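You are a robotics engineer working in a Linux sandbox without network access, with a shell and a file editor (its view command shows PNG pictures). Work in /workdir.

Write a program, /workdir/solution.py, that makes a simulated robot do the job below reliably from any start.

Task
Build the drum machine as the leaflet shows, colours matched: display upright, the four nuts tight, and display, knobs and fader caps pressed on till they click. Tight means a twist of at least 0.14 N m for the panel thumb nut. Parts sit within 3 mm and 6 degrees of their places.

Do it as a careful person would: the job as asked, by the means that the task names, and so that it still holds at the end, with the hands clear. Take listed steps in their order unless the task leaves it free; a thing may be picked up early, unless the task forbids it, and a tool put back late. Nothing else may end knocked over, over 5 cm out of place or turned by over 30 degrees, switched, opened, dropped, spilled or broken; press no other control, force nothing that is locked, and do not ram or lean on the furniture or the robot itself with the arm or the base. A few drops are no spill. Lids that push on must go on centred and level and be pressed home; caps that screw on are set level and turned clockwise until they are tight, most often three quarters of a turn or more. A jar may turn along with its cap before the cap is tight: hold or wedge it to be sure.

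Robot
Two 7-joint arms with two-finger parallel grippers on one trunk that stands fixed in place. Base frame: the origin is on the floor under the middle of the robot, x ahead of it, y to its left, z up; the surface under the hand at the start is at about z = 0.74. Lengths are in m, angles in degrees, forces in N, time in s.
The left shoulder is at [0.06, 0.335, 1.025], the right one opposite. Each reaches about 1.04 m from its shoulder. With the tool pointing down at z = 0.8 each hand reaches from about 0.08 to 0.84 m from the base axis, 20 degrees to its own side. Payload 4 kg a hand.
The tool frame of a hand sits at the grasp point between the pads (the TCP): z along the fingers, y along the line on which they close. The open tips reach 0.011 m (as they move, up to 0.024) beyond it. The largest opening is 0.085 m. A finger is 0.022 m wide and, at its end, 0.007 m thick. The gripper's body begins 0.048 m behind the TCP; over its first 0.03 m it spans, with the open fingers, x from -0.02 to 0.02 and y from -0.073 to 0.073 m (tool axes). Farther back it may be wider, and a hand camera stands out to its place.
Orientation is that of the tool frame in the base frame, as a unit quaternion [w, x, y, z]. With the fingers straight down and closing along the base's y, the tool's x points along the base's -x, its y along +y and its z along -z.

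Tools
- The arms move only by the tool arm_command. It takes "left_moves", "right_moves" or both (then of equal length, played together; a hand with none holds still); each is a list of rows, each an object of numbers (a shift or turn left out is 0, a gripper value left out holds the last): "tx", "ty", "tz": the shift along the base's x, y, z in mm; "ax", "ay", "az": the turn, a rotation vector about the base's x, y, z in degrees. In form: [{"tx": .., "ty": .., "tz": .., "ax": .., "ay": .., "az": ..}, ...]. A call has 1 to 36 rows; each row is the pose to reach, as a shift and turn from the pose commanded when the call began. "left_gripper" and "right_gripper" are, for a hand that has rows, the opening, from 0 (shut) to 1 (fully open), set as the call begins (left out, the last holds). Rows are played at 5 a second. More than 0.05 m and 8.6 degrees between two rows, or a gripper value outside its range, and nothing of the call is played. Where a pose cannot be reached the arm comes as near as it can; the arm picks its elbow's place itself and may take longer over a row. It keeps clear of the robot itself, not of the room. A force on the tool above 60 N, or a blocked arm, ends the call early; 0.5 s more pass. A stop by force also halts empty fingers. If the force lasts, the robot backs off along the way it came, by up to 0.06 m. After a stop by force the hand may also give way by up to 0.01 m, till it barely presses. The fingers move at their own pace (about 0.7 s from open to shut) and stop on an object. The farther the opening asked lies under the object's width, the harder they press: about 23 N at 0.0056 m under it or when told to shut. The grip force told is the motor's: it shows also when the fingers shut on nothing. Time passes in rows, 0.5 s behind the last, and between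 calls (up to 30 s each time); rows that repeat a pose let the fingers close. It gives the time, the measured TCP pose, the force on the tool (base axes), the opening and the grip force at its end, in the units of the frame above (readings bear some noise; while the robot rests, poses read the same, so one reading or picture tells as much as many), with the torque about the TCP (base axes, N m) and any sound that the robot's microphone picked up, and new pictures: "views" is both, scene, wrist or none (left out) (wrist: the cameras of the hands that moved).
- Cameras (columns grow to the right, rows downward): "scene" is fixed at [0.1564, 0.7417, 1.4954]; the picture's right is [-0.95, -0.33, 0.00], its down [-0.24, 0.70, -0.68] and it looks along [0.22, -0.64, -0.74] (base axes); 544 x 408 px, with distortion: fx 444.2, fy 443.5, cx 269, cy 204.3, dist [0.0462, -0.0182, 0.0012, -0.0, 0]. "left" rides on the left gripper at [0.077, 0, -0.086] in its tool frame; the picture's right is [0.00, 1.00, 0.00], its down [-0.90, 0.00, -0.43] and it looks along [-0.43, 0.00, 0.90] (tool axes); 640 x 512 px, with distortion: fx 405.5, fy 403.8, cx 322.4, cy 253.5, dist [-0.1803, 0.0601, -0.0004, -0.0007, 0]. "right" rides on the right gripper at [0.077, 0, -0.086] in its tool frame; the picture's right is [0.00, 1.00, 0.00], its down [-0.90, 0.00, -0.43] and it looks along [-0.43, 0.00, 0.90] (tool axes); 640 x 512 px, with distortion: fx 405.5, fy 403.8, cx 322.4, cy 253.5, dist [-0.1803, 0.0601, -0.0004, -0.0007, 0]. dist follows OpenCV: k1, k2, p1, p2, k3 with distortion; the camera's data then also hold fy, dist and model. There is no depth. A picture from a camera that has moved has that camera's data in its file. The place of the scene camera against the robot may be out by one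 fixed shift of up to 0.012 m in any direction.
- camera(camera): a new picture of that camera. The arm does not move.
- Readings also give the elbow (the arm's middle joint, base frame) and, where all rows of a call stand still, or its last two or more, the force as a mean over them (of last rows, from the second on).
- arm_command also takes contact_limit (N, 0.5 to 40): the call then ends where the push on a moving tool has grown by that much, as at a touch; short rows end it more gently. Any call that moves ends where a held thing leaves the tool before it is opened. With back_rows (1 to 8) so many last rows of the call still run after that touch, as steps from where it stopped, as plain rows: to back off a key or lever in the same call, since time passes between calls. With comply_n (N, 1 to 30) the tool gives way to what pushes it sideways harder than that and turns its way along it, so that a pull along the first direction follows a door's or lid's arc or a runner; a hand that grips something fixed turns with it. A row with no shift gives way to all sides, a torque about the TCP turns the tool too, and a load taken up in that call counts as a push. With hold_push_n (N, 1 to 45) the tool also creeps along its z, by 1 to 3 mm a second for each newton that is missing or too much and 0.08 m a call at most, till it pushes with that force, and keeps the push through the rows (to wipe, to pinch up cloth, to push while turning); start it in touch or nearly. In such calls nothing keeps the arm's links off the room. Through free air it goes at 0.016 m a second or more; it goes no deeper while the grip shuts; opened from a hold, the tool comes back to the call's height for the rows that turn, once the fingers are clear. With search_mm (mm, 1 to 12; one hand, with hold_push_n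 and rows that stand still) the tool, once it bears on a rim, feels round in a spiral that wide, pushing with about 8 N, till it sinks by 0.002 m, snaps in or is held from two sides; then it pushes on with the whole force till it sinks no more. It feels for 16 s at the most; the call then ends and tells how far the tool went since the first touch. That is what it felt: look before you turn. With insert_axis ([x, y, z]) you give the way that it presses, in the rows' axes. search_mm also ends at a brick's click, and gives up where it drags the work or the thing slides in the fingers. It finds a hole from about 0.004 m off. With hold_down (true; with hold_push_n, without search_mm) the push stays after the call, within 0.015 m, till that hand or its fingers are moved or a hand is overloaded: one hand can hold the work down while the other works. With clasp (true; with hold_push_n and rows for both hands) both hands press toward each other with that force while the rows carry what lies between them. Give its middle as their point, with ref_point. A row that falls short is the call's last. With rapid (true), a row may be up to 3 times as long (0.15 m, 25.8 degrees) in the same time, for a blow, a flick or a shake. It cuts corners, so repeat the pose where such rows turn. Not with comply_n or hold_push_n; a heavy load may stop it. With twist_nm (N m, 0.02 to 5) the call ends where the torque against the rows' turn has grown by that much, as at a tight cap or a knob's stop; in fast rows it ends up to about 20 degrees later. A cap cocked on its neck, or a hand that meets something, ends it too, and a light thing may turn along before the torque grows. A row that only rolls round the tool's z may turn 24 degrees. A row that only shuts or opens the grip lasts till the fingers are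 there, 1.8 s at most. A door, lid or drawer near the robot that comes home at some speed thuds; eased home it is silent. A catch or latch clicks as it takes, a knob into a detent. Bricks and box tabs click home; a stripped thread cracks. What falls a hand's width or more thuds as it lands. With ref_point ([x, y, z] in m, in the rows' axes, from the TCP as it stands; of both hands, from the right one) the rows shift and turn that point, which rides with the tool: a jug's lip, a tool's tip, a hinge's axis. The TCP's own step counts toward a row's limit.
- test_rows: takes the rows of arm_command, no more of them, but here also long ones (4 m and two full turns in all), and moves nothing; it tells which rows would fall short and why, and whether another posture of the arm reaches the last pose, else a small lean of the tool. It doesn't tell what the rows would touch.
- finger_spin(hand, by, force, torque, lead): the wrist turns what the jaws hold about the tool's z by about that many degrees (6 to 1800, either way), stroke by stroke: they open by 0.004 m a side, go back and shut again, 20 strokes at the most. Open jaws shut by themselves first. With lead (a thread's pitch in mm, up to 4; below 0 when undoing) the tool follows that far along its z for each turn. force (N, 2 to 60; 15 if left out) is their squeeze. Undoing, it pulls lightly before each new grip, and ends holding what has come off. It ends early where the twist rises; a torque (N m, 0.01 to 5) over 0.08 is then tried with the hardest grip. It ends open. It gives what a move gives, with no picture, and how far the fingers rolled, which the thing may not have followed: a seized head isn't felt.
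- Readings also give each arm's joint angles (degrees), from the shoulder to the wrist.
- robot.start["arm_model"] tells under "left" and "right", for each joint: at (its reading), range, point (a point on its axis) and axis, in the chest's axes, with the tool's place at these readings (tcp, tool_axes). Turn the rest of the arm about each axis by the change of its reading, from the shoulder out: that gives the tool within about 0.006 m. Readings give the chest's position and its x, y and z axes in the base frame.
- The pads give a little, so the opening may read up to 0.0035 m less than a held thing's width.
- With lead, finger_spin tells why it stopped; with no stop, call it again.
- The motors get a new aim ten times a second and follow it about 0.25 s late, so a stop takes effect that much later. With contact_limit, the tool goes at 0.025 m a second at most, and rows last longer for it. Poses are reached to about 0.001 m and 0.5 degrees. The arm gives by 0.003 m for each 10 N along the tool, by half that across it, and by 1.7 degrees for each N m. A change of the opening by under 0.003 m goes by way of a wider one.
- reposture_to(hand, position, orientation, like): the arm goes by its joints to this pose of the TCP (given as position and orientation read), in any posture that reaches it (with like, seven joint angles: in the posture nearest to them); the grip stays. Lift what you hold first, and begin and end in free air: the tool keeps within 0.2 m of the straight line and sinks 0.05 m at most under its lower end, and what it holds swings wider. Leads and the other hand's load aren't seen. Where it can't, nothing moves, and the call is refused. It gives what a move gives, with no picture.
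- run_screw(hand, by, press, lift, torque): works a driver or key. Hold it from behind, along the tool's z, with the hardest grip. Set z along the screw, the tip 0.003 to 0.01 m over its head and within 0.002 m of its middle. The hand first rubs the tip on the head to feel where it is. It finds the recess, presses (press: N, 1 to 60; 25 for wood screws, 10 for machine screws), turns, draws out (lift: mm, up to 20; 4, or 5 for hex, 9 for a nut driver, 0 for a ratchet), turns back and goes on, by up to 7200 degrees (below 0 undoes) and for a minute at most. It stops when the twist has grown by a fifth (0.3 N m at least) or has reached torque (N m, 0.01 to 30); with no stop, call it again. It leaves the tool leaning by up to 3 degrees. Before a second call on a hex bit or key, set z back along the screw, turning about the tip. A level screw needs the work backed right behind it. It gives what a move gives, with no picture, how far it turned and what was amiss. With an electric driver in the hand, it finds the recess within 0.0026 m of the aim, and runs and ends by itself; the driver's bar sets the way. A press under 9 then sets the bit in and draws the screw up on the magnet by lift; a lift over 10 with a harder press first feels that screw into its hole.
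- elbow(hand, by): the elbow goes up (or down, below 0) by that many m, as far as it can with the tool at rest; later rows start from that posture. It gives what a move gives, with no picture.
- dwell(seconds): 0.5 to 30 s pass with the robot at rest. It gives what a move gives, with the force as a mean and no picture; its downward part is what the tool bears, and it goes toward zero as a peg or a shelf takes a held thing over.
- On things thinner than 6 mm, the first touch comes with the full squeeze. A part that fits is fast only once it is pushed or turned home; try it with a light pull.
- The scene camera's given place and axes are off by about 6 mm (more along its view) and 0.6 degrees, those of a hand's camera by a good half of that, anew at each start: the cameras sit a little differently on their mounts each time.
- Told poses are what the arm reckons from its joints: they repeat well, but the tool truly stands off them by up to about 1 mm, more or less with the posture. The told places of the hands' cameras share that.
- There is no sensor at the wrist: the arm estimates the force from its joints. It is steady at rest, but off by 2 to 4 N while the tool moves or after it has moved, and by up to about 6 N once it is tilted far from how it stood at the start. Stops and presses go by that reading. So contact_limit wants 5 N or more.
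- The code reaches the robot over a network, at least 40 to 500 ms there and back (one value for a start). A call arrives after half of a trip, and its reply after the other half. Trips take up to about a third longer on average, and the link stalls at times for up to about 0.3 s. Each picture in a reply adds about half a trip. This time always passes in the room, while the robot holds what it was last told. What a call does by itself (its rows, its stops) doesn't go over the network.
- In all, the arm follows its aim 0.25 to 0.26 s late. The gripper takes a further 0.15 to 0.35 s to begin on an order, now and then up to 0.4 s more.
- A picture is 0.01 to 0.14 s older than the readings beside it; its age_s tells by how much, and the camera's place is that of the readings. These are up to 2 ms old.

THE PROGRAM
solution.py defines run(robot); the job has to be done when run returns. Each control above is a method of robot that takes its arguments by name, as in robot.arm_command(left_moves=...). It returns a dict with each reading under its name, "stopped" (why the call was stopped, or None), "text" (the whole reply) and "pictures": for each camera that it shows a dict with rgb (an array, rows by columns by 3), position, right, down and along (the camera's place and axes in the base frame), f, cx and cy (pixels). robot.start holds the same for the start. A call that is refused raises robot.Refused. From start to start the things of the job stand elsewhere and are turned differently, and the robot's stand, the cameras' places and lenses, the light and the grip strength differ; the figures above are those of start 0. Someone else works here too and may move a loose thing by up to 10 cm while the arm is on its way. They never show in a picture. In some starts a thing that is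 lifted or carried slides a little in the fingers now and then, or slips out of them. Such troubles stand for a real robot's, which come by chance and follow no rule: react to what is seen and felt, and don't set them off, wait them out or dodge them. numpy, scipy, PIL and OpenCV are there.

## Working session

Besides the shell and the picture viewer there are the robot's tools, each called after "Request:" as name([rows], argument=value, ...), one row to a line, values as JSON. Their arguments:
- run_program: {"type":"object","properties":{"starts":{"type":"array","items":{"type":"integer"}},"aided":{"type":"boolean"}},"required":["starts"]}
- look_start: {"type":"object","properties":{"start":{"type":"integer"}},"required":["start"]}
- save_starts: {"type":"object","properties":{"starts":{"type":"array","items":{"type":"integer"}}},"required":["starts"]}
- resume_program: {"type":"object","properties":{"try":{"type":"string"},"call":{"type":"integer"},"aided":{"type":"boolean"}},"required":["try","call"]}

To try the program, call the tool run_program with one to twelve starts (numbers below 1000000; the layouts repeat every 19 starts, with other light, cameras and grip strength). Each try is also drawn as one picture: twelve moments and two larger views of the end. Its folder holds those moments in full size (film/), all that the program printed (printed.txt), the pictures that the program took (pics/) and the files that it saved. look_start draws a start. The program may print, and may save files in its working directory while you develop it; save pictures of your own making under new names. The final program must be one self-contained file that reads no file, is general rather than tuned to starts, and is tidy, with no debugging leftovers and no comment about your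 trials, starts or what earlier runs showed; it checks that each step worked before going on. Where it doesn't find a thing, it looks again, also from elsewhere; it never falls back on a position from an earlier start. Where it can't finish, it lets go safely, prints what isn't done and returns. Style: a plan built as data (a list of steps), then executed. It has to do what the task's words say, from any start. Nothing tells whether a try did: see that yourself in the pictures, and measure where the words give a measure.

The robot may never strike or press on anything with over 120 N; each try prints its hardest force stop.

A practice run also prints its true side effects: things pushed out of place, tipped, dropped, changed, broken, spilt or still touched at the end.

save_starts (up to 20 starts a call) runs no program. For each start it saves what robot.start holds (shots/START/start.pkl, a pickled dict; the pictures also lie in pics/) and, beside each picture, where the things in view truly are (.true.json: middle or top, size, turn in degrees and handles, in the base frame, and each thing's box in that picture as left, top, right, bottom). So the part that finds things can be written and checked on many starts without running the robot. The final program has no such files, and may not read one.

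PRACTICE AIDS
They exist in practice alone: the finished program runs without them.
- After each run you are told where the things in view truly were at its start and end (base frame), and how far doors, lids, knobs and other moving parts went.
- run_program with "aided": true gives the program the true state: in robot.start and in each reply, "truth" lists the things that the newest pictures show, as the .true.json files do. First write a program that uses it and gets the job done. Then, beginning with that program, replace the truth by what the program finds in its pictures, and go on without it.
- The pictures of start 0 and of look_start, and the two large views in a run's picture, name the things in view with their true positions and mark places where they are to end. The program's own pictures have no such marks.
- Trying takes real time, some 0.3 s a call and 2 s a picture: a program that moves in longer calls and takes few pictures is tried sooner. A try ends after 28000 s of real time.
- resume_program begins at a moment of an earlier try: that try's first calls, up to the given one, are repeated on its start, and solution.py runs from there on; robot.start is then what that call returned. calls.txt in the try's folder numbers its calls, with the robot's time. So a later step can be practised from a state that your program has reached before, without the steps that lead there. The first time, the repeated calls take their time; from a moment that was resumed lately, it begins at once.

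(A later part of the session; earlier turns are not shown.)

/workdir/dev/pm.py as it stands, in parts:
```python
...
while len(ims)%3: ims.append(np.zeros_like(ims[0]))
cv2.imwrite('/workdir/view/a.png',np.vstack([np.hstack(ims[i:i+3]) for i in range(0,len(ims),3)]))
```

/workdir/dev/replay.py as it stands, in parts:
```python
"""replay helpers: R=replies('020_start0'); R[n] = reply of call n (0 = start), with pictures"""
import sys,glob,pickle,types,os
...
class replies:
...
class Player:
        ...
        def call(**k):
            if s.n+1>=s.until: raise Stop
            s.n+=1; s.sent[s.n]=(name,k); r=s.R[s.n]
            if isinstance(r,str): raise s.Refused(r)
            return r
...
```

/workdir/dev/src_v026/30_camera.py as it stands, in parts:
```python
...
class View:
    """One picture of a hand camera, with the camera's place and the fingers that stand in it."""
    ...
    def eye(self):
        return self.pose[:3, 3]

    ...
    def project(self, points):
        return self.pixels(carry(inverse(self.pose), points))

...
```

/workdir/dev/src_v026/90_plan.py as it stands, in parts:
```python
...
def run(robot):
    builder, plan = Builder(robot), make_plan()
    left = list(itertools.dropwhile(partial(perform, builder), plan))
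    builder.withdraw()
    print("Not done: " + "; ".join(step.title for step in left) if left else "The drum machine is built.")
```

```bash
cd /workdir/runs; for r in 80 82 88; do echo == $r; grep -c "DEV DROP" 031_start$r/log.txt; done; f(){ grep -n -E "DEV DROP|seen|SETBACK|STEP|plan|removal|stock" 031_start$1/log.txt | sed -n "/STEP $2/,\$p" | head -$3 | cut -c1-230; }; f 80 "fit the blue knob" 22; echo; f 80 "fit the right fader" 16; echo; f 82 "fit the front orange" 20
```

```text
== 80
25
== 82
17
== 88
10
445:[2461 #796] STEP fit the blue knob
446:[2468 #798]     seen 2v at [640, 18, 756]: 1.90 e0.71 blue knob [642, 18, 758] t1 | 1.47 e0.77 blue knob [642, 18, 756] t179
447:[2468 #798]   plan blue knob [642, 18, 758] t0: left seat cost0.2 w0.018/0.026 lean0
450:[2481 #803] DEV DROP blue knob [642, 19, 758] t0 seat 6/13 [578, 65, 851]
451:[2482 #804] !! SETBACK dev drop
452:[2504 #811]     seen 2v at [327, 239, 758]: 1.91 e0.76  fader cap [330, 238, 756] t0 | 1.88 e0.72  fader cap [330, 238, 756] t1
453:[2511 #813]     seen 2v at [279, -162, 749]: 1.25 e0.36  fader cap [277, -162, 746] t5 | 1.17 e0.38  fader cap [277, -162, 746] t176
454:[2516 #814]     seen 3v at [279, -162, 749]: 1.42 e0.47  fader cap [278, -161, 746] t3 | 1.26 e0.42  fader cap [277, -163, 746] t23
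455:[2525 #816]     seen 2v at [294, 39, 749]: 1.92 e0.79  fader cap [295, 40, 747] t1 | 1.92 e0.80  fader cap [295, 40, 748] t1
457:[2576 #829]   case [530.9, 139.9, 747.9] hd-90.0 t0.0 stock 18: r31@369,44 k15@330,238 k15@278,-161 k15@295,40 o21@676,614
458:[2594 #832]     seen 2v at [676, 614, 749]: 
459:[2597 #833]     seen 3v at [676, 614, 749]: 
460:[2597 #833] !! SETBACK no knob of that colour is in sight
461:[2646 #845]   case [531.1, 139.9, 748.0] hd-90.1 t0.0 stock 17: r31@369,44 k15@330,238 k15@278,-161 k15@295,40
462:[2646 #845] !! SETBACK no knob of that colour is in sight
463:[2702 #858]   case [531.0, 139.8, 747.9] hd-90.1 t0.0 stock 17: r31@369,44 k15@330,238 k15@278,-161 k15@295,40
464:[2702 #858] !! SETBACK no knob of that colour is in sight
466:[2763 #873]   case [530.9, 139.8, 748.0] hd-90.0 t0.0 stock 17: r31@369,44 k15@330,238 k15@278,-161 k15@295,40
467:[2763 #873] !! SETBACK no knob of that colour is in sight
468:[2820 #886]   case [531.0, 140.1, 747.8] hd-90.1 t0.0 stock 17: r31@369,44 k15@330,238 k15@278,-161 k15@295,40
469:[2820 #886] !! SETBACK no knob of that colour is in sight
471:[2882 #900]   case [530.9, 139.9, 748.0] hd-90.0 t0.0 stock 17: r31@369,44 k15@330,238 k15@278,-161 k15@295,40

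532:[3351 #1034] STEP fit the right fader cap
534:[3370 #1039]     seen 2v at [449, 79, 787]: 1.82 e0.70  fader cap [445, 81, 786] t1 | 1.64 e0.72  fader cap [445, 81, 785] t178
535:[3370 #1039]   plan  fader cap [445, 81, 786] t0: right seat cost0.3 w0.020/0.028 lean0
538:[3382 #1044] DEV DROP  fader cap [445, 81, 786] t0 seat 2/9 [445, 80, 851]
539:[3384 #1045] !! SETBACK dev drop
540:[3441 #1062]   case [531.1, 139.9, 748.1] hd-90.0 t0.0 stock 18: r31@369,44 o10@711,714 o10@663,670
541:[3457 #1064]     seen 2v at [663, 670, 749]: 
542:[3461 #1065]     seen 3v at [663, 670, 749]: 
543:[3461 #1065] !! SETBACK no fader cap of that colour is in sight
544:[3509 #1077]   case [531.0, 140.1, 747.8] hd-90.0 t0.0 stock 17: r31@369,44 o19@688,607
545:[3529 #1080]     seen 2v at [688, 607, 749]: 
546:[3532 #1081]     seen 3v at [688, 607, 749]: 
547:[3532 #1081] !! SETBACK no fader cap of that colour is in sight
549:[3586 #1095]   case [531.2, 140.1, 748.0] hd-90.0 t0.0 stock 16: r31@369,44
550:[3586 #1095] !! SETBACK no fader cap of that colour is in sight
552:[3644 #1108]   case [530.8, 139.9, 748.2] hd-90.0 t0.0 stock 18: r31@369,44 o20@695,603 o10@711,714

144:[636 #206] STEP fit the front orange pad
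145:[646 #208]     seen 2v at [349, 3, 758]: 1.75 e0.74 orange pad [348, 3, 760] t0 | 1.55 e0.56 orange pad [348, 3, 760] t3
146:[646 #208]   plan orange pad [348, 3, 760] t0: right seat cost1.7 w0.026/0.034 lean0
149:[658 #213] DEV DROP orange pad [348, 3, 760] t0 seat 6/11 [430, 18, 837]
150:[660 #214] !! SETBACK dev drop
152:[696 #223]     seen 2v at [298, 401, 757]: 1.61 e0.60 yellow pad [302, 401, 760] t1 | 1.60 e0.60 yellow pad [302, 401, 760] t1
153:[743 #235]   case [480.4, -8.9, 748.2] hd-89.9 t0.0 stock 20: y31@302,401 k20@371,201 k18@243,-246 k13@368,-258 k13@306,-163 r25@265,-212 r21@362,191 y22@220,-326 y20@243,-71 y20@310,-271 y17@250,335 y16@370,-52 g21@306,-360 g
154:[760 #238]     seen 2v at [265, -212, 753]: 1.90 e0.71 red knob [268, -210, 758] t0 | 1.50 e0.73 red knob [268, -210, 756] t180
155:[766 #240]     seen 2v at [220, -326, 749]: 1.90 e0.74 yellow nut [220, -326, 746] t2 | 1.90 e0.73 yellow nut [220, -326, 746] t2
156:[776 #242]     seen 2v at [362, 191, 758]: 1.35 e0.23  display [365, 193, 757] t2 | 1.20 e0.25  display [365, 193, 756] t1
157:[780 #243]     seen 3v at [362, 191, 758]: 1.80 e0.61  display [366, 196, 757] t1 | 1.53 e0.55  display [366, 195, 757] t1
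158:[790 #245]     seen 2v at [347, -130, 758]: 1.93 e0.75 blue knob [349, -128, 758] t0 | 1.52 e0.77 blue knob [349, -128, 756] t180
159:[797 #247]     seen 2v at [243, -71, 749]: 1.96 e0.75 yellow nut [246, -69, 746] t3 | 1.96 e0.75 yellow nut [246, -69, 746] t3
160:[811 #250]     seen 2v at [306, -360, 758]: 1.85 e0.68 green knob [308, -358, 759] t1 | 1.55 e0.75 green knob [308, -358, 757] t179
161:[819 #252]     seen 2v at [310, -271, 758]: 1.96 e0.76 yellow knob [311, -270, 759] t1 | 1.66 e0.84 yellow knob [311, -270, 757] t179
163:[832 #256]     seen 2v at [420, 119, 758]: 1.13 e0.11  display [424, 100, 777] t134 | 0.99 e0.10  display [424, 98, 773] t174
164:[837 #257]     seen 3v at [420, 119, 758]: 1.17 e0.13  display [422, 109, 774] t101 | 1.14 e0.13  display [421, 109, 774] t83
165:[850 #259]     seen 2v at [370, -52, 758]: 1.75 e0.58 yellow nut [370, -54, 755] t3 | 1.75 e0.58 yellow nut [370, -54, 755] t3
167:[870 #263]     seen 2v at [247, -244, 749]: 1.13 e0.54  fader cap [244, -245, 744] t168 | 1.09 e0.53  fader cap [243, -244, 744] t180
168:[872 #264]     seen 3v at [247, -244, 749]: 1.87 e0.75  fader cap [245, -245, 747] t0 | 1.81 e0.68  fader cap [245, -245, 747] t1
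```

```bash
cd /workdir/dev; cat > cm.py <<'E'
"""cm.py run:call[:x,y,z] ... : montage of the pictures of these calls (first picture at or after the call); with a point: zoom round it"""
from replay import *
ims=[]; cache={}
for a in sys.argv[1:]:
    run,n,*pt=a.split(':'); R=cache.setdefault(run,None) or replies(run); cache[run]=R
    key=min((k for k in R.files if k[0]>=int(n))); im=cv2.imread(R.files[key])
    if pt:
        pic=R[key[0]]['pictures'][key[1]]
        v=View(pic,types.SimpleNamespace(mount=np.eye(4),mount_error=np.eye(4),cast=np.zeros(2),name=key[1],width=0.085))
        u=v.project(np.array([float(x) for x in pt[0].split(',')])*1e-3).astype(int); u=np.clip(u,[107,86],[640-107,512-86])
        im=cv2.resize(im[u[1]-85:u[1]+85,u[0]-106:u[0]+106],(640,512),interpolation=cv2.INTER_CUBIC)
    cv2.putText(im,f'{run[-2:]} #{key[0]}',(5,25),0,.8,(255,0,255),2); ims.append(im)
while len(ims)%3: ims.append(np.zeros_like(ims[0]))
cv2.imwrite('/workdir/view/a.png',np.vstack([np.hstack(ims[i:i+3]) for i in range(0,len(ims),3)]))
E
cd ../runs; f(){ grep -n -E "DEV DROP|seen|SETBACK|STEP|plan|removal|stock" 031_start$1/log.txt | sed -n "/STEP $2/,\$p" | head -$3 | cut -c1-200; }; f 82 "fit the display" 16; echo; f 82 "fit the left fader" 18; echo; f 88 "fit the front right nut" 24; echo; f 88 "fit the green knob" 12; cd ../dev; python3 cm.py 031_start80:806 031_start80:807 031_start80:808 031_start80:1047 031_start80:1048 031_start80:1049 031_start82:216 031_start82:217 031_start82:218
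```

```text
228:[1552 #441] STEP fit the display
229:[1552 #441]   plan  display [366, 196, 757] t0: left seat cost0.5 w0.022/0.030 lean0
232:[1563 #446] DEV DROP  display [366, 195, 757] t0 seat 7/15 [466, 24, 837]
233:[1565 #447] !! SETBACK dev drop
234:[1622 #464]   case [480.6, -9.1, 748.2] hd-89.9 t0.0 stock 17: r18@268,-210 y20@220,-326 b18@349,-128 y20@246,-69 g18@308,-358 y18@311,-270 y20@370,-54 k15@245,-245 y20@252,332 k15@369,-257 k15@30
235:[1636 #466]     seen 2v at [453, -134, 758]: 
236:[1640 #467]     seen 3v at [453, -134, 758]: 
237:[1640 #467] !! SETBACK no display of that colour is in sight
238:[1688 #479]   case [479.2, -11.4, 748.2] hd-89.7 t0.0 stock 18: r18@268,-210 y20@220,-326 b18@349,-128 y20@246,-69 g18@308,-358 y18@311,-270 y20@370,-54 k15@245,-245 y20@252,332 k15@369,-257 k15@3
239:[1703 #481]     seen 2v at [500, -147, 758]: 1.33 e0.26  display [504, -152, 772] t115 | 1.30 e0.27  display [502, -153, 772] t115
240:[1706 #482]     seen 3v at [500, -147, 758]: 
242:[1716 #484]     seen 2v at [484, -18, 772]: 
243:[1726 #487] !! SETBACK no display of that colour is in sight
245:[1778 #500]   case [479.4, -11.1, 748.0] hd-90.1 t0.0 stock 16: r18@268,-210 y20@220,-326 b18@349,-128 y20@246,-69 g18@308,-358 y18@311,-270 y20@370,-54 k15@245,-245 y20@252,332 k15@369,-257 k15@3
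246:[1778 #500] !! SETBACK no display of that colour is in sight
248:[1835 #513]   case [480.8, -9.2, 747.8] hd-89.9 t0.0 stock 17: r18@268,-210 y20@220,-326 b18@349,-128 y20@246,-69 g18@308,-358 y18@311,-270 y20@370,-54 k15@245,-245 y20@252,332 k15@369,-257 k15@30

453:[3122 #919] STEP fit the left fader cap
454:[3122 #919]   plan  fader cap [307, -162, 757] t0: left seat cost0.3 w0.020/0.028 lean0
457:[3134 #924] DEV DROP  fader cap [309, -161, 757] t0 seat 8/12 [442, -55, 852]
458:[3135 #925] !! SETBACK dev drop
459:[3148 #930]   plan  fader cap [369, -257, 757] t0: left seat cost0.3 w0.020/0.028 lean0
467:[3171 #939] STEP fit the middle fader cap
468:[3171 #939]   plan  fader cap [245, -245, 747] t0: left seat cost1.2 w0.012/0.020 lean0
475:[3194 #948] STEP fit the right fader cap
477:[3244 #961]   case [480.9, -7.8, 748.4] hd-90.7 t0.0 stock 20: o31@430,18 k11@546,-147 k9@405,-144 g10@252,-465
478:[3258 #963]     seen 2v at [546, -147, 758]: 1.05 e0.40  fader cap [532, -147, 756] t154 | 0.80 e0.35  fader cap [531, -147, 756] t26
479:[3263 #964]     seen 3v at [546, -147, 758]: 
480:[3273 #966]     seen 2v at [405, -144, 758]: 
481:[3277 #967]     seen 3v at [405, -144, 758]: 
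482:[3284 #969]     seen 2v at [252, -465, 749]: 
483:[3296 #972] !! SETBACK no fader cap of that colour is in sight
485:[3347 #985]   case [481.4, -7.8, 748.0] hd-90.7 t0.0 stock 18: o31@430,18 g9@254,-468
486:[3366 #988]     seen 2v at [254, -468, 749]: 
487:[3369 #989]     seen 3v at [254, -468, 749]: 

250:[1246 #373] STEP fit the front right nut
251:[1256 #375]     seen 2v at [501, -52, 758]: 1.97 e0.76 yellow knob [501, -53, 758] t1 | 1.55 e0.83 yellow knob [501, -53, 756] t179
253:[1265 #377]     seen 2v at [641, 226, 786]: 1.48 e0.66 yellow nut [642, 227, 780] t3 | 1.38 e0.48 yellow nut [641, 227, 781] t177
255:[1270 #378]     seen 3v at [641, 226, 786]: 1.45 e0.64 yellow nut [642, 227, 780] t2 | 1.18 e0.45 yellow nut [642, 227, 781] t21
256:[1270 #378]   plan yellow nut [642, 227, 782] t0: left stage [480.0, 86.0, 749.2] hd0.0 t0.0 cost0.2 w0.019/0.028 lean0
259:[1282 #383] DEV DROP yellow nut [641, 227, 782] t0 stage 3/12 [612, 200, 851]
260:[1284 #384] !! SETBACK dev drop
261:[1306 #391]     seen 2v at [441, -70, 758]: 1.88 e0.75 yellow nut [443, -71, 755] t2 | 1.72 e0.58 yellow nut [443, -70, 754] t7
262:[1306 #391]   plan yellow nut [443, -71, 755] t0: left seat cost0.1 w0.019/0.027 lean0
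271:[1335 #403] !! SETBACK the grip did not take
282:[1476 #438] STEP fit the rear right nut
284:[1486 #440]     seen 2v at [594, 181, 786]: 1.14 e0.40 yellow knob [592, 183, 785] t135 | 1.13 e0.40 yellow nut [594, 184, 783] t14
286:[1490 #441]     seen 3v at [594, 181, 786]: 1.14 e0.41 yellow knob [592, 183, 784] t148 | 1.11 e0.38 yellow nut [594, 184, 783] t6
287:[1503 #443]     seen 2v at [443, -141, 757]: 1.86 e0.65 green knob [444, -142, 758] t1 | 1.41 e0.64 green knob [444, -141, 756] t180
288:[1509 #445]     seen 2v at [435, -174, 755]: 1.94 e0.74 blue knob [437, -173, 758] t0 | 1.52 e0.78 blue knob [438, -173, 756] t180
289:[1556 #457]   case [625.1, 157.1, 749.1] hd-90.2 t0.0 stock 19: r18@438,-217 y18@501,-53 y18@592,183 g18@444,-142 b18@437,-173 k15@488,-195 k14@489,-105 k14@477,30 k12@662,-317
290:[1576 #460]     seen 2v at [488, -195, 758]: 1.82 e0.73  fader cap [489, -199, 756] t1 | 1.58 e0.70  fader cap [489, -199, 756] t179
291:[1582 #462]     seen 2v at [489, -105, 758]: 1.87 e0.80  fader cap [489, -107, 756] t0 | 1.86 e0.79  fader cap [489, -107, 756] t0
292:[1588 #464]     seen 2v at [477, 30, 758]: 1.98 e0.84  fader cap [477, 28, 756] t1 | 1.77 e0.84  fader cap [477, 28, 756] t179
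293:[1603 #467]     seen 2v at [662, -317, 749]: 0.67 e0.15  display [651, -322, 741] t153 | 0.59 e0.28  display [648, -322, 742] t25
294:[1607 #468]     seen 3v at [662, -317, 749]: 0.92 e0.17  display [659, -321, 743] t122 | 0.85 e0.19  display [660, -322, 742] t155
295:[1607 #468] !! SETBACK no nut of that colour is in sight
298:[1672 #484]   case [623.8, 157.0, 748.2] hd-90.3 t0.0 stock 19: r18@438,-217 y18@501,-53 y18@592,183 g18@444,-142 b18@437,-173 k15@489,-199 k15@489,-107 k15@477,28 g9@442,-129
299:[1693 #487]     seen 2v at [442, -129, 758]: 

373:[2502 #688] STEP fit the green knob
374:[2502 #688]   plan green knob [444, -142, 758] t0: left seat cost0.2 w0.018/0.026 lean0
377:[2515 #693] DEV DROP green knob [444, -141, 758] t0 seat 11/17 [645, 128, 850]
378:[2517 #694] !! SETBACK dev drop
380:[2582 #712]   case [623.9, 157.4, 748.5] hd-90.2 t0.0 stock 18: b18@437,-173 k15@489,-199 k15@489,-107 k15@477,28 y20@477,85 o10@733,-34
381:[2601 #715]     seen 2v at [733, -34, 758]: 
382:[2620 #719] !! SETBACK no knob of that colour is in sight
384:[2680 #733]   case [624.5, 157.5, 749.0] hd-90.2 t0.0 stock 18: b18@437,-173 k15@489,-199 k15@489,-107 k15@477,28 y20@477,85 o11@715,-321
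385:[2694 #735]     seen 2v at [715, -321, 749]: 0.95 e0.32  display [694, -322, 741] t152 | 0.89 e0.31  display [693, -322, 743] t69
386:[2699 #736]     seen 3v at [715, -321, 749]: 0.96 e0.27  display [691, -322, 742] t152 | 0.96 e0.27  display [691, -322, 742] t152
387:[2699 #736] !! SETBACK no knob of that colour is in sight
388:[2757 #749]   case [624.9, 157.4, 749.1] hd-90.2 t0.0 stock 18: b18@437,-173 k15@489,-199 k15@489,-107 k15@477,28 y20@477,85 k9@367,730
```

View /workdir/view/a.png

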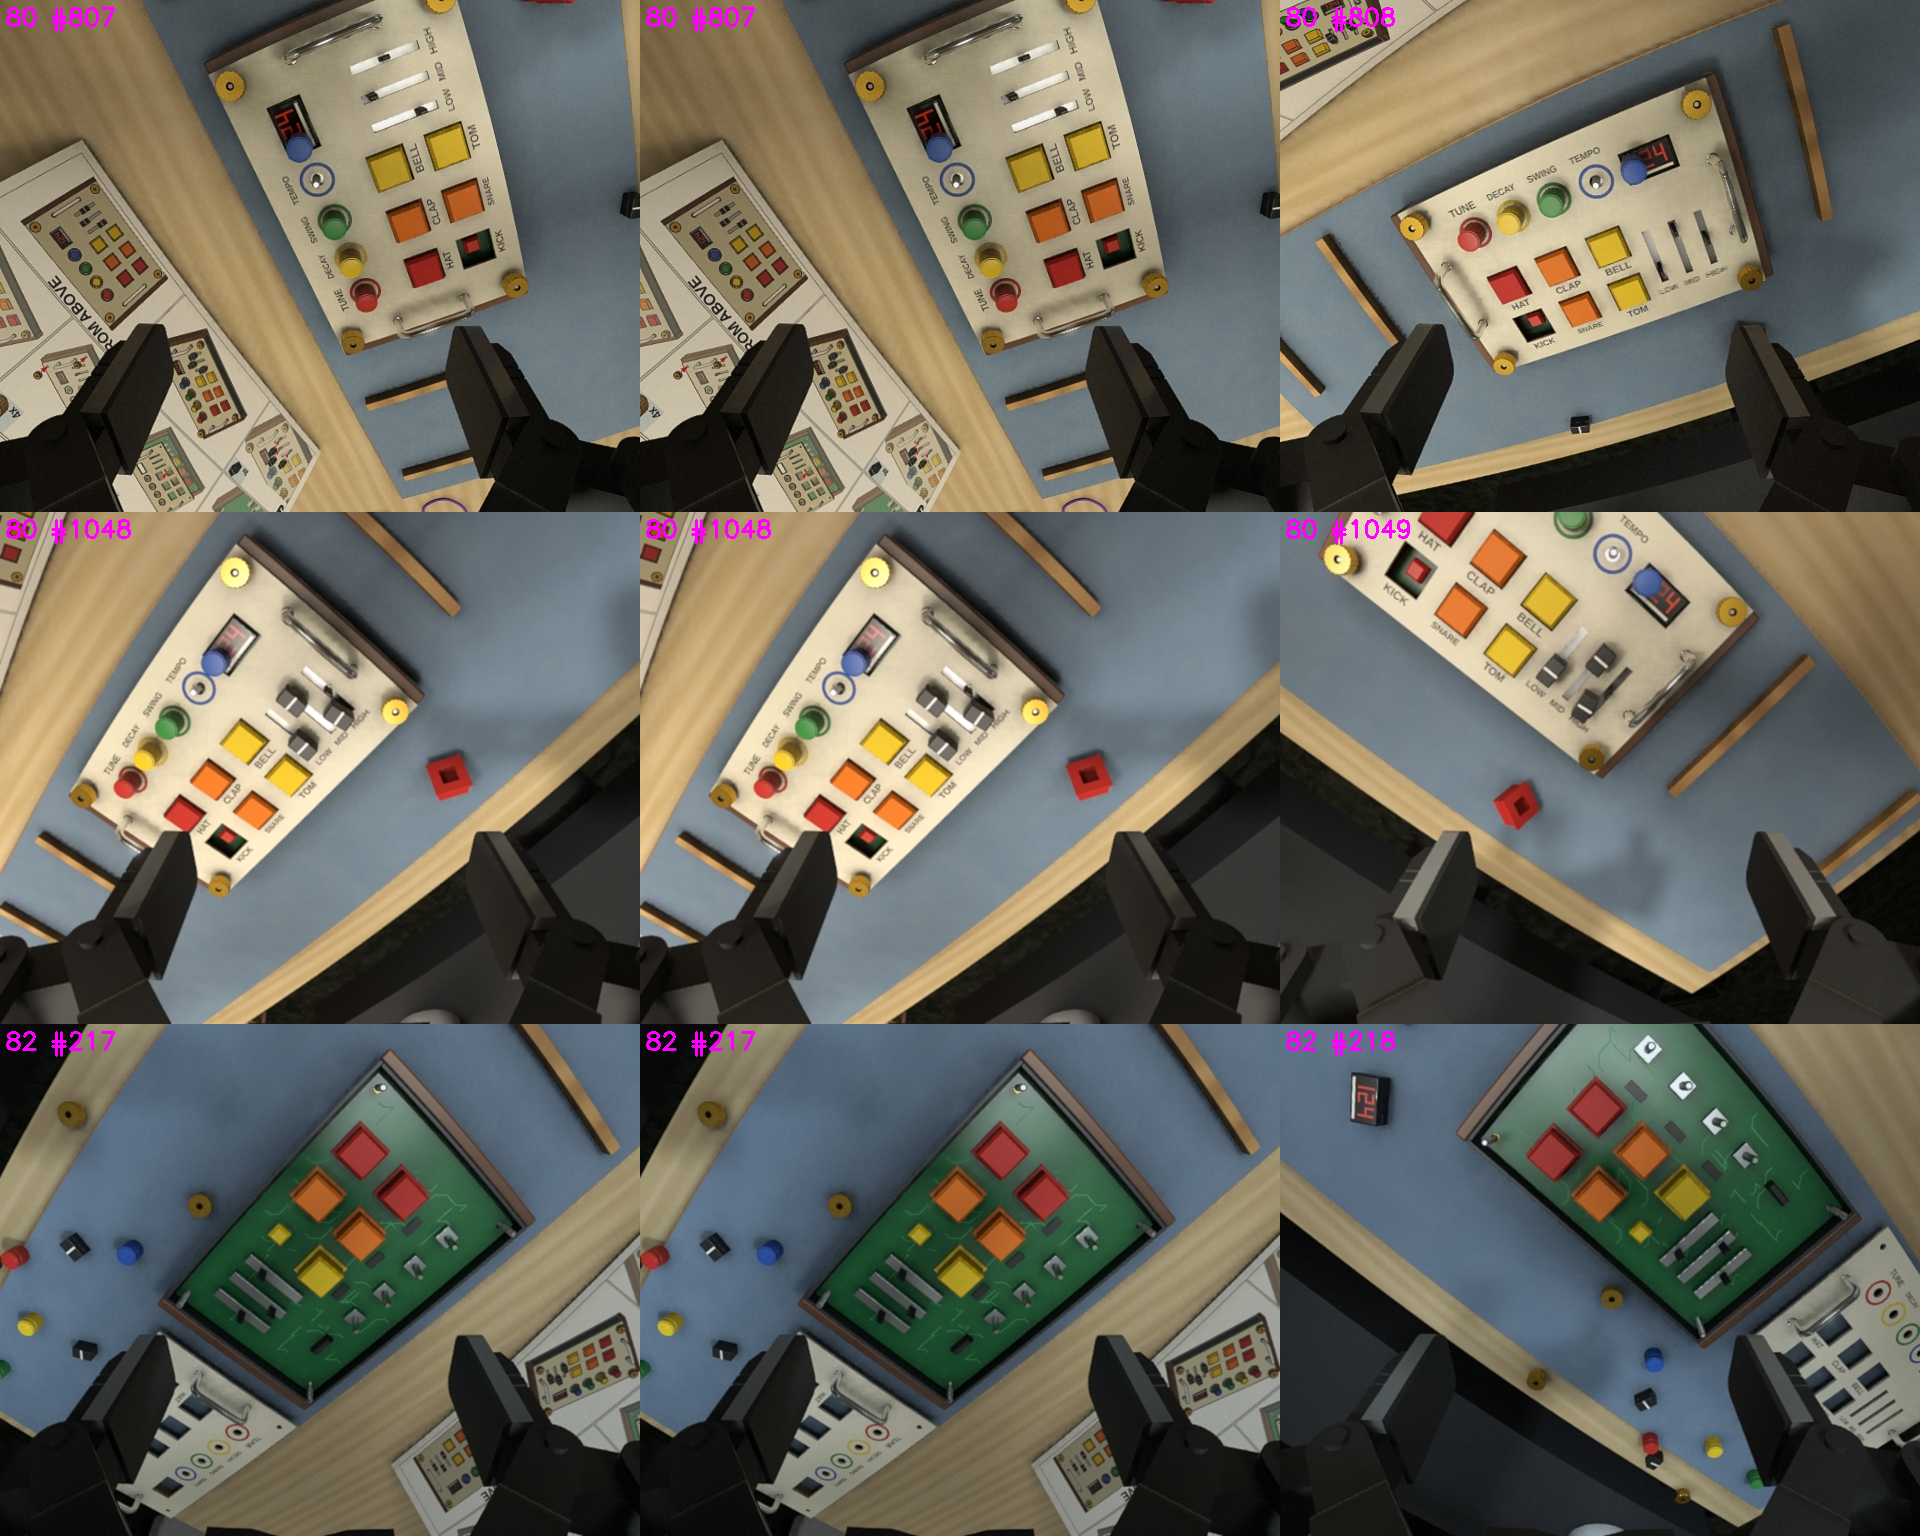

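```bash
cd /workdir/dev; python3 cm.py 031_start82:450:500,-130,765 031_start82:451:500,-130,765 031_start82:481 031_start82:928 031_start82:963 031_start82:964 031_start88:387 031_start88:440 031_start88:441 031_start88:697 031_start88:698 031_start88:699; sed -n 249,262p ../runs/031_start82/log.txt | cut -c1-200;  sed -n 262,283p ../runs/031_start88/log.txt | cut -c1-200; grep -A22 "STEP fit the blue knob" ../runs/031_start88/log.txt | cut -c1-170
```

```text
[1850 #515]     seen 2v at [417, -135, 758]: 
[1859 #518] !! SETBACK no display of that colour is in sight
[1905 #530]   case [479.3, -11.6, 748.3] hd-89.7 t0.0 stock 17: r18@268,-210 y20@220,-326 b18@349,-128 y20@246,-69 g18@308,-358 y18@311,-270 y20@370,-54 k15@245,-245 y20@252,332 k15@369,-257 k15@307,-
[1917 #532]     study>deck s0.66 [-0.3, 0.7, 0.5] hd0.0 t0.0
[1917 #532]     seen 2v at [484, -19, 772]: 
[1920 #533]     study>deck s0.63 [0.0, 0.0, -0.1] hd-0.0 t0.0
[1920 #533]     seen 3v at [484, -19, 772]: 1.54 e0.40  display [479, 4, 792] t2 | 1.42 e0.29  display [478, 3, 791] t13
[1920 #533]   plan  display [479, 4, 792] t0: right seat cost0.2 w0.022/0.030 lean0
[1930 #535]     reposture right  [479.8, 3.6, 903.6] F [1.0, 0.3, 1.3] w 0.0853 []
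[1932 #536]     confirm s0.75 [0.5, -0.6, 0.0] hd-0.1 t0.0
[1936 #538]     grasped w0.022
[1940 #540]     in hand [0.4, -0.3, 0.3] hd-0.0 t0.0
[1940 #540]     confirm>deck s0.69 [0.3, -0.5, -0.1] hd0.0 t0.0
[1943 #541]     lowered True [-0.3, 0.5, 4.7] hd-0.2 t0.2 F[-0.7, -1.7, 7.1]
[1306 #391]   plan yellow nut [443, -71, 755] t0: left seat cost0.1 w0.019/0.027 lean0
[1310 #392]     confirm s0.67 [-0.1, -0.0, -0.0] hd-0.2 t0.0
[1315 #394]     grasped w0.0185
[1320 #396]     in hand [-0.2, -0.1, -0.1] hd-0.0 t0.0
[1320 #396]     confirm>deck s0.87 [1.6, 1.9, 0.6] hd0.1 t0.0
[1323 #397]     lowered True [-0.2, 0.6, 4.3] hd-0.3 t0.2 F[-1.9, -0.8, 3.2]
[1326 #399]     looks_seated>deck s0.82 [-0.2, -0.1, 0.1] hd-0.0 t0.0
[1326 #399]     looks_seated s0.77 [-2.2, -1.5, -3.0] hd3.1 t0.0
[1330 #400]     confirm>deck s0.82 [0.0, 0.1, -0.1] hd-0.0 t0.0
[1335 #403] !! SETBACK the grip did not take
[1339 #404]     confirm>deck s0.85 [0.0, -0.1, -0.2] hd0.0 t0.0
[1344 #406]     grasped w0.0185
[1354 #410]     arm_comma left {'twist_nm': 0.35} [552.7, 44.0, 804.5] F [-0.6, -1.1, -0.8] w 0.0192 Tz 0.0 j7 95 []
[1365 #414]     arm_comma left {'twist_nm': 0.35} [552.6, 44.0, 804.4] F [-2.0, -1.7, 0.7] w 0.0196 Tz -0.03 j7 93 []
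[1377 #418]     arm_comma left {'twist_nm': 0.35} [552.9, 44.0, 804.4] F [-2.8, -0.6, -0.9] w 0.0196 Tz -0.01 j7 94 []
[1389 #422]     arm_comma left {'twist_nm': 0.35} [552.5, 44.1, 804.2] F [-2.1, -1.8, -0.8] w 0.0185 Tz -0.01 j7 93 []
[1401 #426]     arm_comma left {'twist_nm': 0.35} [551.8, 44.1, 804.2] F [-1.9, -2.4, 0.1] w 0.0192 Tz -0.02 j7 99 []
[1413 #430]     arm_comma left {'twist_nm': 0.35} [552.7, 44.1, 804.1] F [-3.9, -0.7, 0.0] w 0.0196 Tz -0.05 j7 94 []
[1424 #434]     arm_comma left {'twist_nm': 0.35} [552.6, 44.0, 804.9] F [-3.2, 1.8, 0.0] w 0.02 Tz 0.05 j7 97 []
[1473 #436]     finger_sp left  [551.9, 43.8, 804.5] F [0.6, -1.0, -0.1] w 0.0308 ['fingers rolled: 357.0', 'strokes: 5', 'stopped: the twist at the wrist rose to the torque asked for']
[1476 #438] STEP fit the rear right nut
[1486 #440]     study>deck s0.84 [-1.1, -1.4, -0.2] hd-0.1 t0.0
[3255 #859] STEP fit the blue knob
[3255 #859]   plan blue knob [437, -173, 758] t0: left seat cost0.0 w0.018/0.026 lean0
[3262 #860]     confirm s0.67 [0.3, -0.2, 0.0] hd-1.3 t0.0
[3267 #862]     grasped w0.0175
[3272 #864]     in hand [0.0, -0.1, 0.1] hd-0.0 t0.0
[3272 #864]     confirm>deck s0.85 [1.2, -0.6, -1.8] hd-0.1 t0.0
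[3275 #865]     arm_comma left {'contact_limit': 9} [673.3, 127.5, 822.8] F [-0.4, -2.6, 1.5] w 0.0175 ['stopped in row 10: touch']
[3277 #866]     arm_comma left {'contact_limit': 9} [673.0, 126.8, 819.3] F [-0.7, -2.7, 1.1] w 0.0175 ['stopped in row 5: touch']
[3280 #867]     arm_comma left {'hold_push_n': 10} [674.4, 125.9, 818.5] F [0.1, -3.4, 9.2] w 0.0175 []
[3297 #868]     arm_comma left {'hold_push_n': 10, 'search_mm': 3} [678.6, 124.1, 814.6] F [-0.8, -3.6, 7.7] w 0.0175 ['the left tool went since the first touch: [0.0043,
[3297 #868]     lowered False [5.5, -8.5, 8.8] hd-0.9 t0.7 F[-0.8, -3.6, 7.7]
[3299 #869]     in hand [0.1, -0.1, 0.1] hd-0.0 t0.0
[3299 #869]     confirm>deck s0.85 [-0.1, -0.1, -0.0] hd-0.0 t0.0
[3302 #870]     arm_comma left {'contact_limit': 9} [670.2, 128.7, 816.7] F [-0.5, -1.3, 0.5] w 0.0175 ['stopped in row 11: touch']
[3304 #871]     arm_comma left {'contact_limit': 9} [670.2, 128.9, 812.5] F [-1.7, -1.7, 0.4] w 0.0175 ['stopped in row 3: touch']
[3307 #872]     arm_comma left {'hold_push_n': 10} [670.3, 128.9, 812.2] F [-1.6, -1.5, 9.8] w 0.0175 []
[3324 #873]     arm_comma left {'hold_push_n': 10, 'search_mm': 3} [668.7, 130.0, 812.3] F [-1.9, -4.3, 7.1] w 0.0175 ['the left tool went since the first touch: [-0.0016
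[3324 #873]     lowered False [-0.4, 1.2, 6.5] hd0.8 t0.3 F[-1.9, -4.3, 7.1]
[3324 #873] !! SETBACK the knob does not go into its place
[3342 #880]     study>deck s0.81 [0.0, -0.1, 0.2] hd0.1 t0.0
[3342 #880]     seen 2v at [670, 129, 786]: 
[3362 #885]     seen 2v at [472, -54, 758]: 1.87 e0.67 blue knob [472, -54, 758] t1 | 1.42 e0.69 blue knob [472, -54, 756] t179
[3362 #885]   plan blue knob [472, -54, 758] t0: left seat cost0.1 w0.018/0.026 lean0
```

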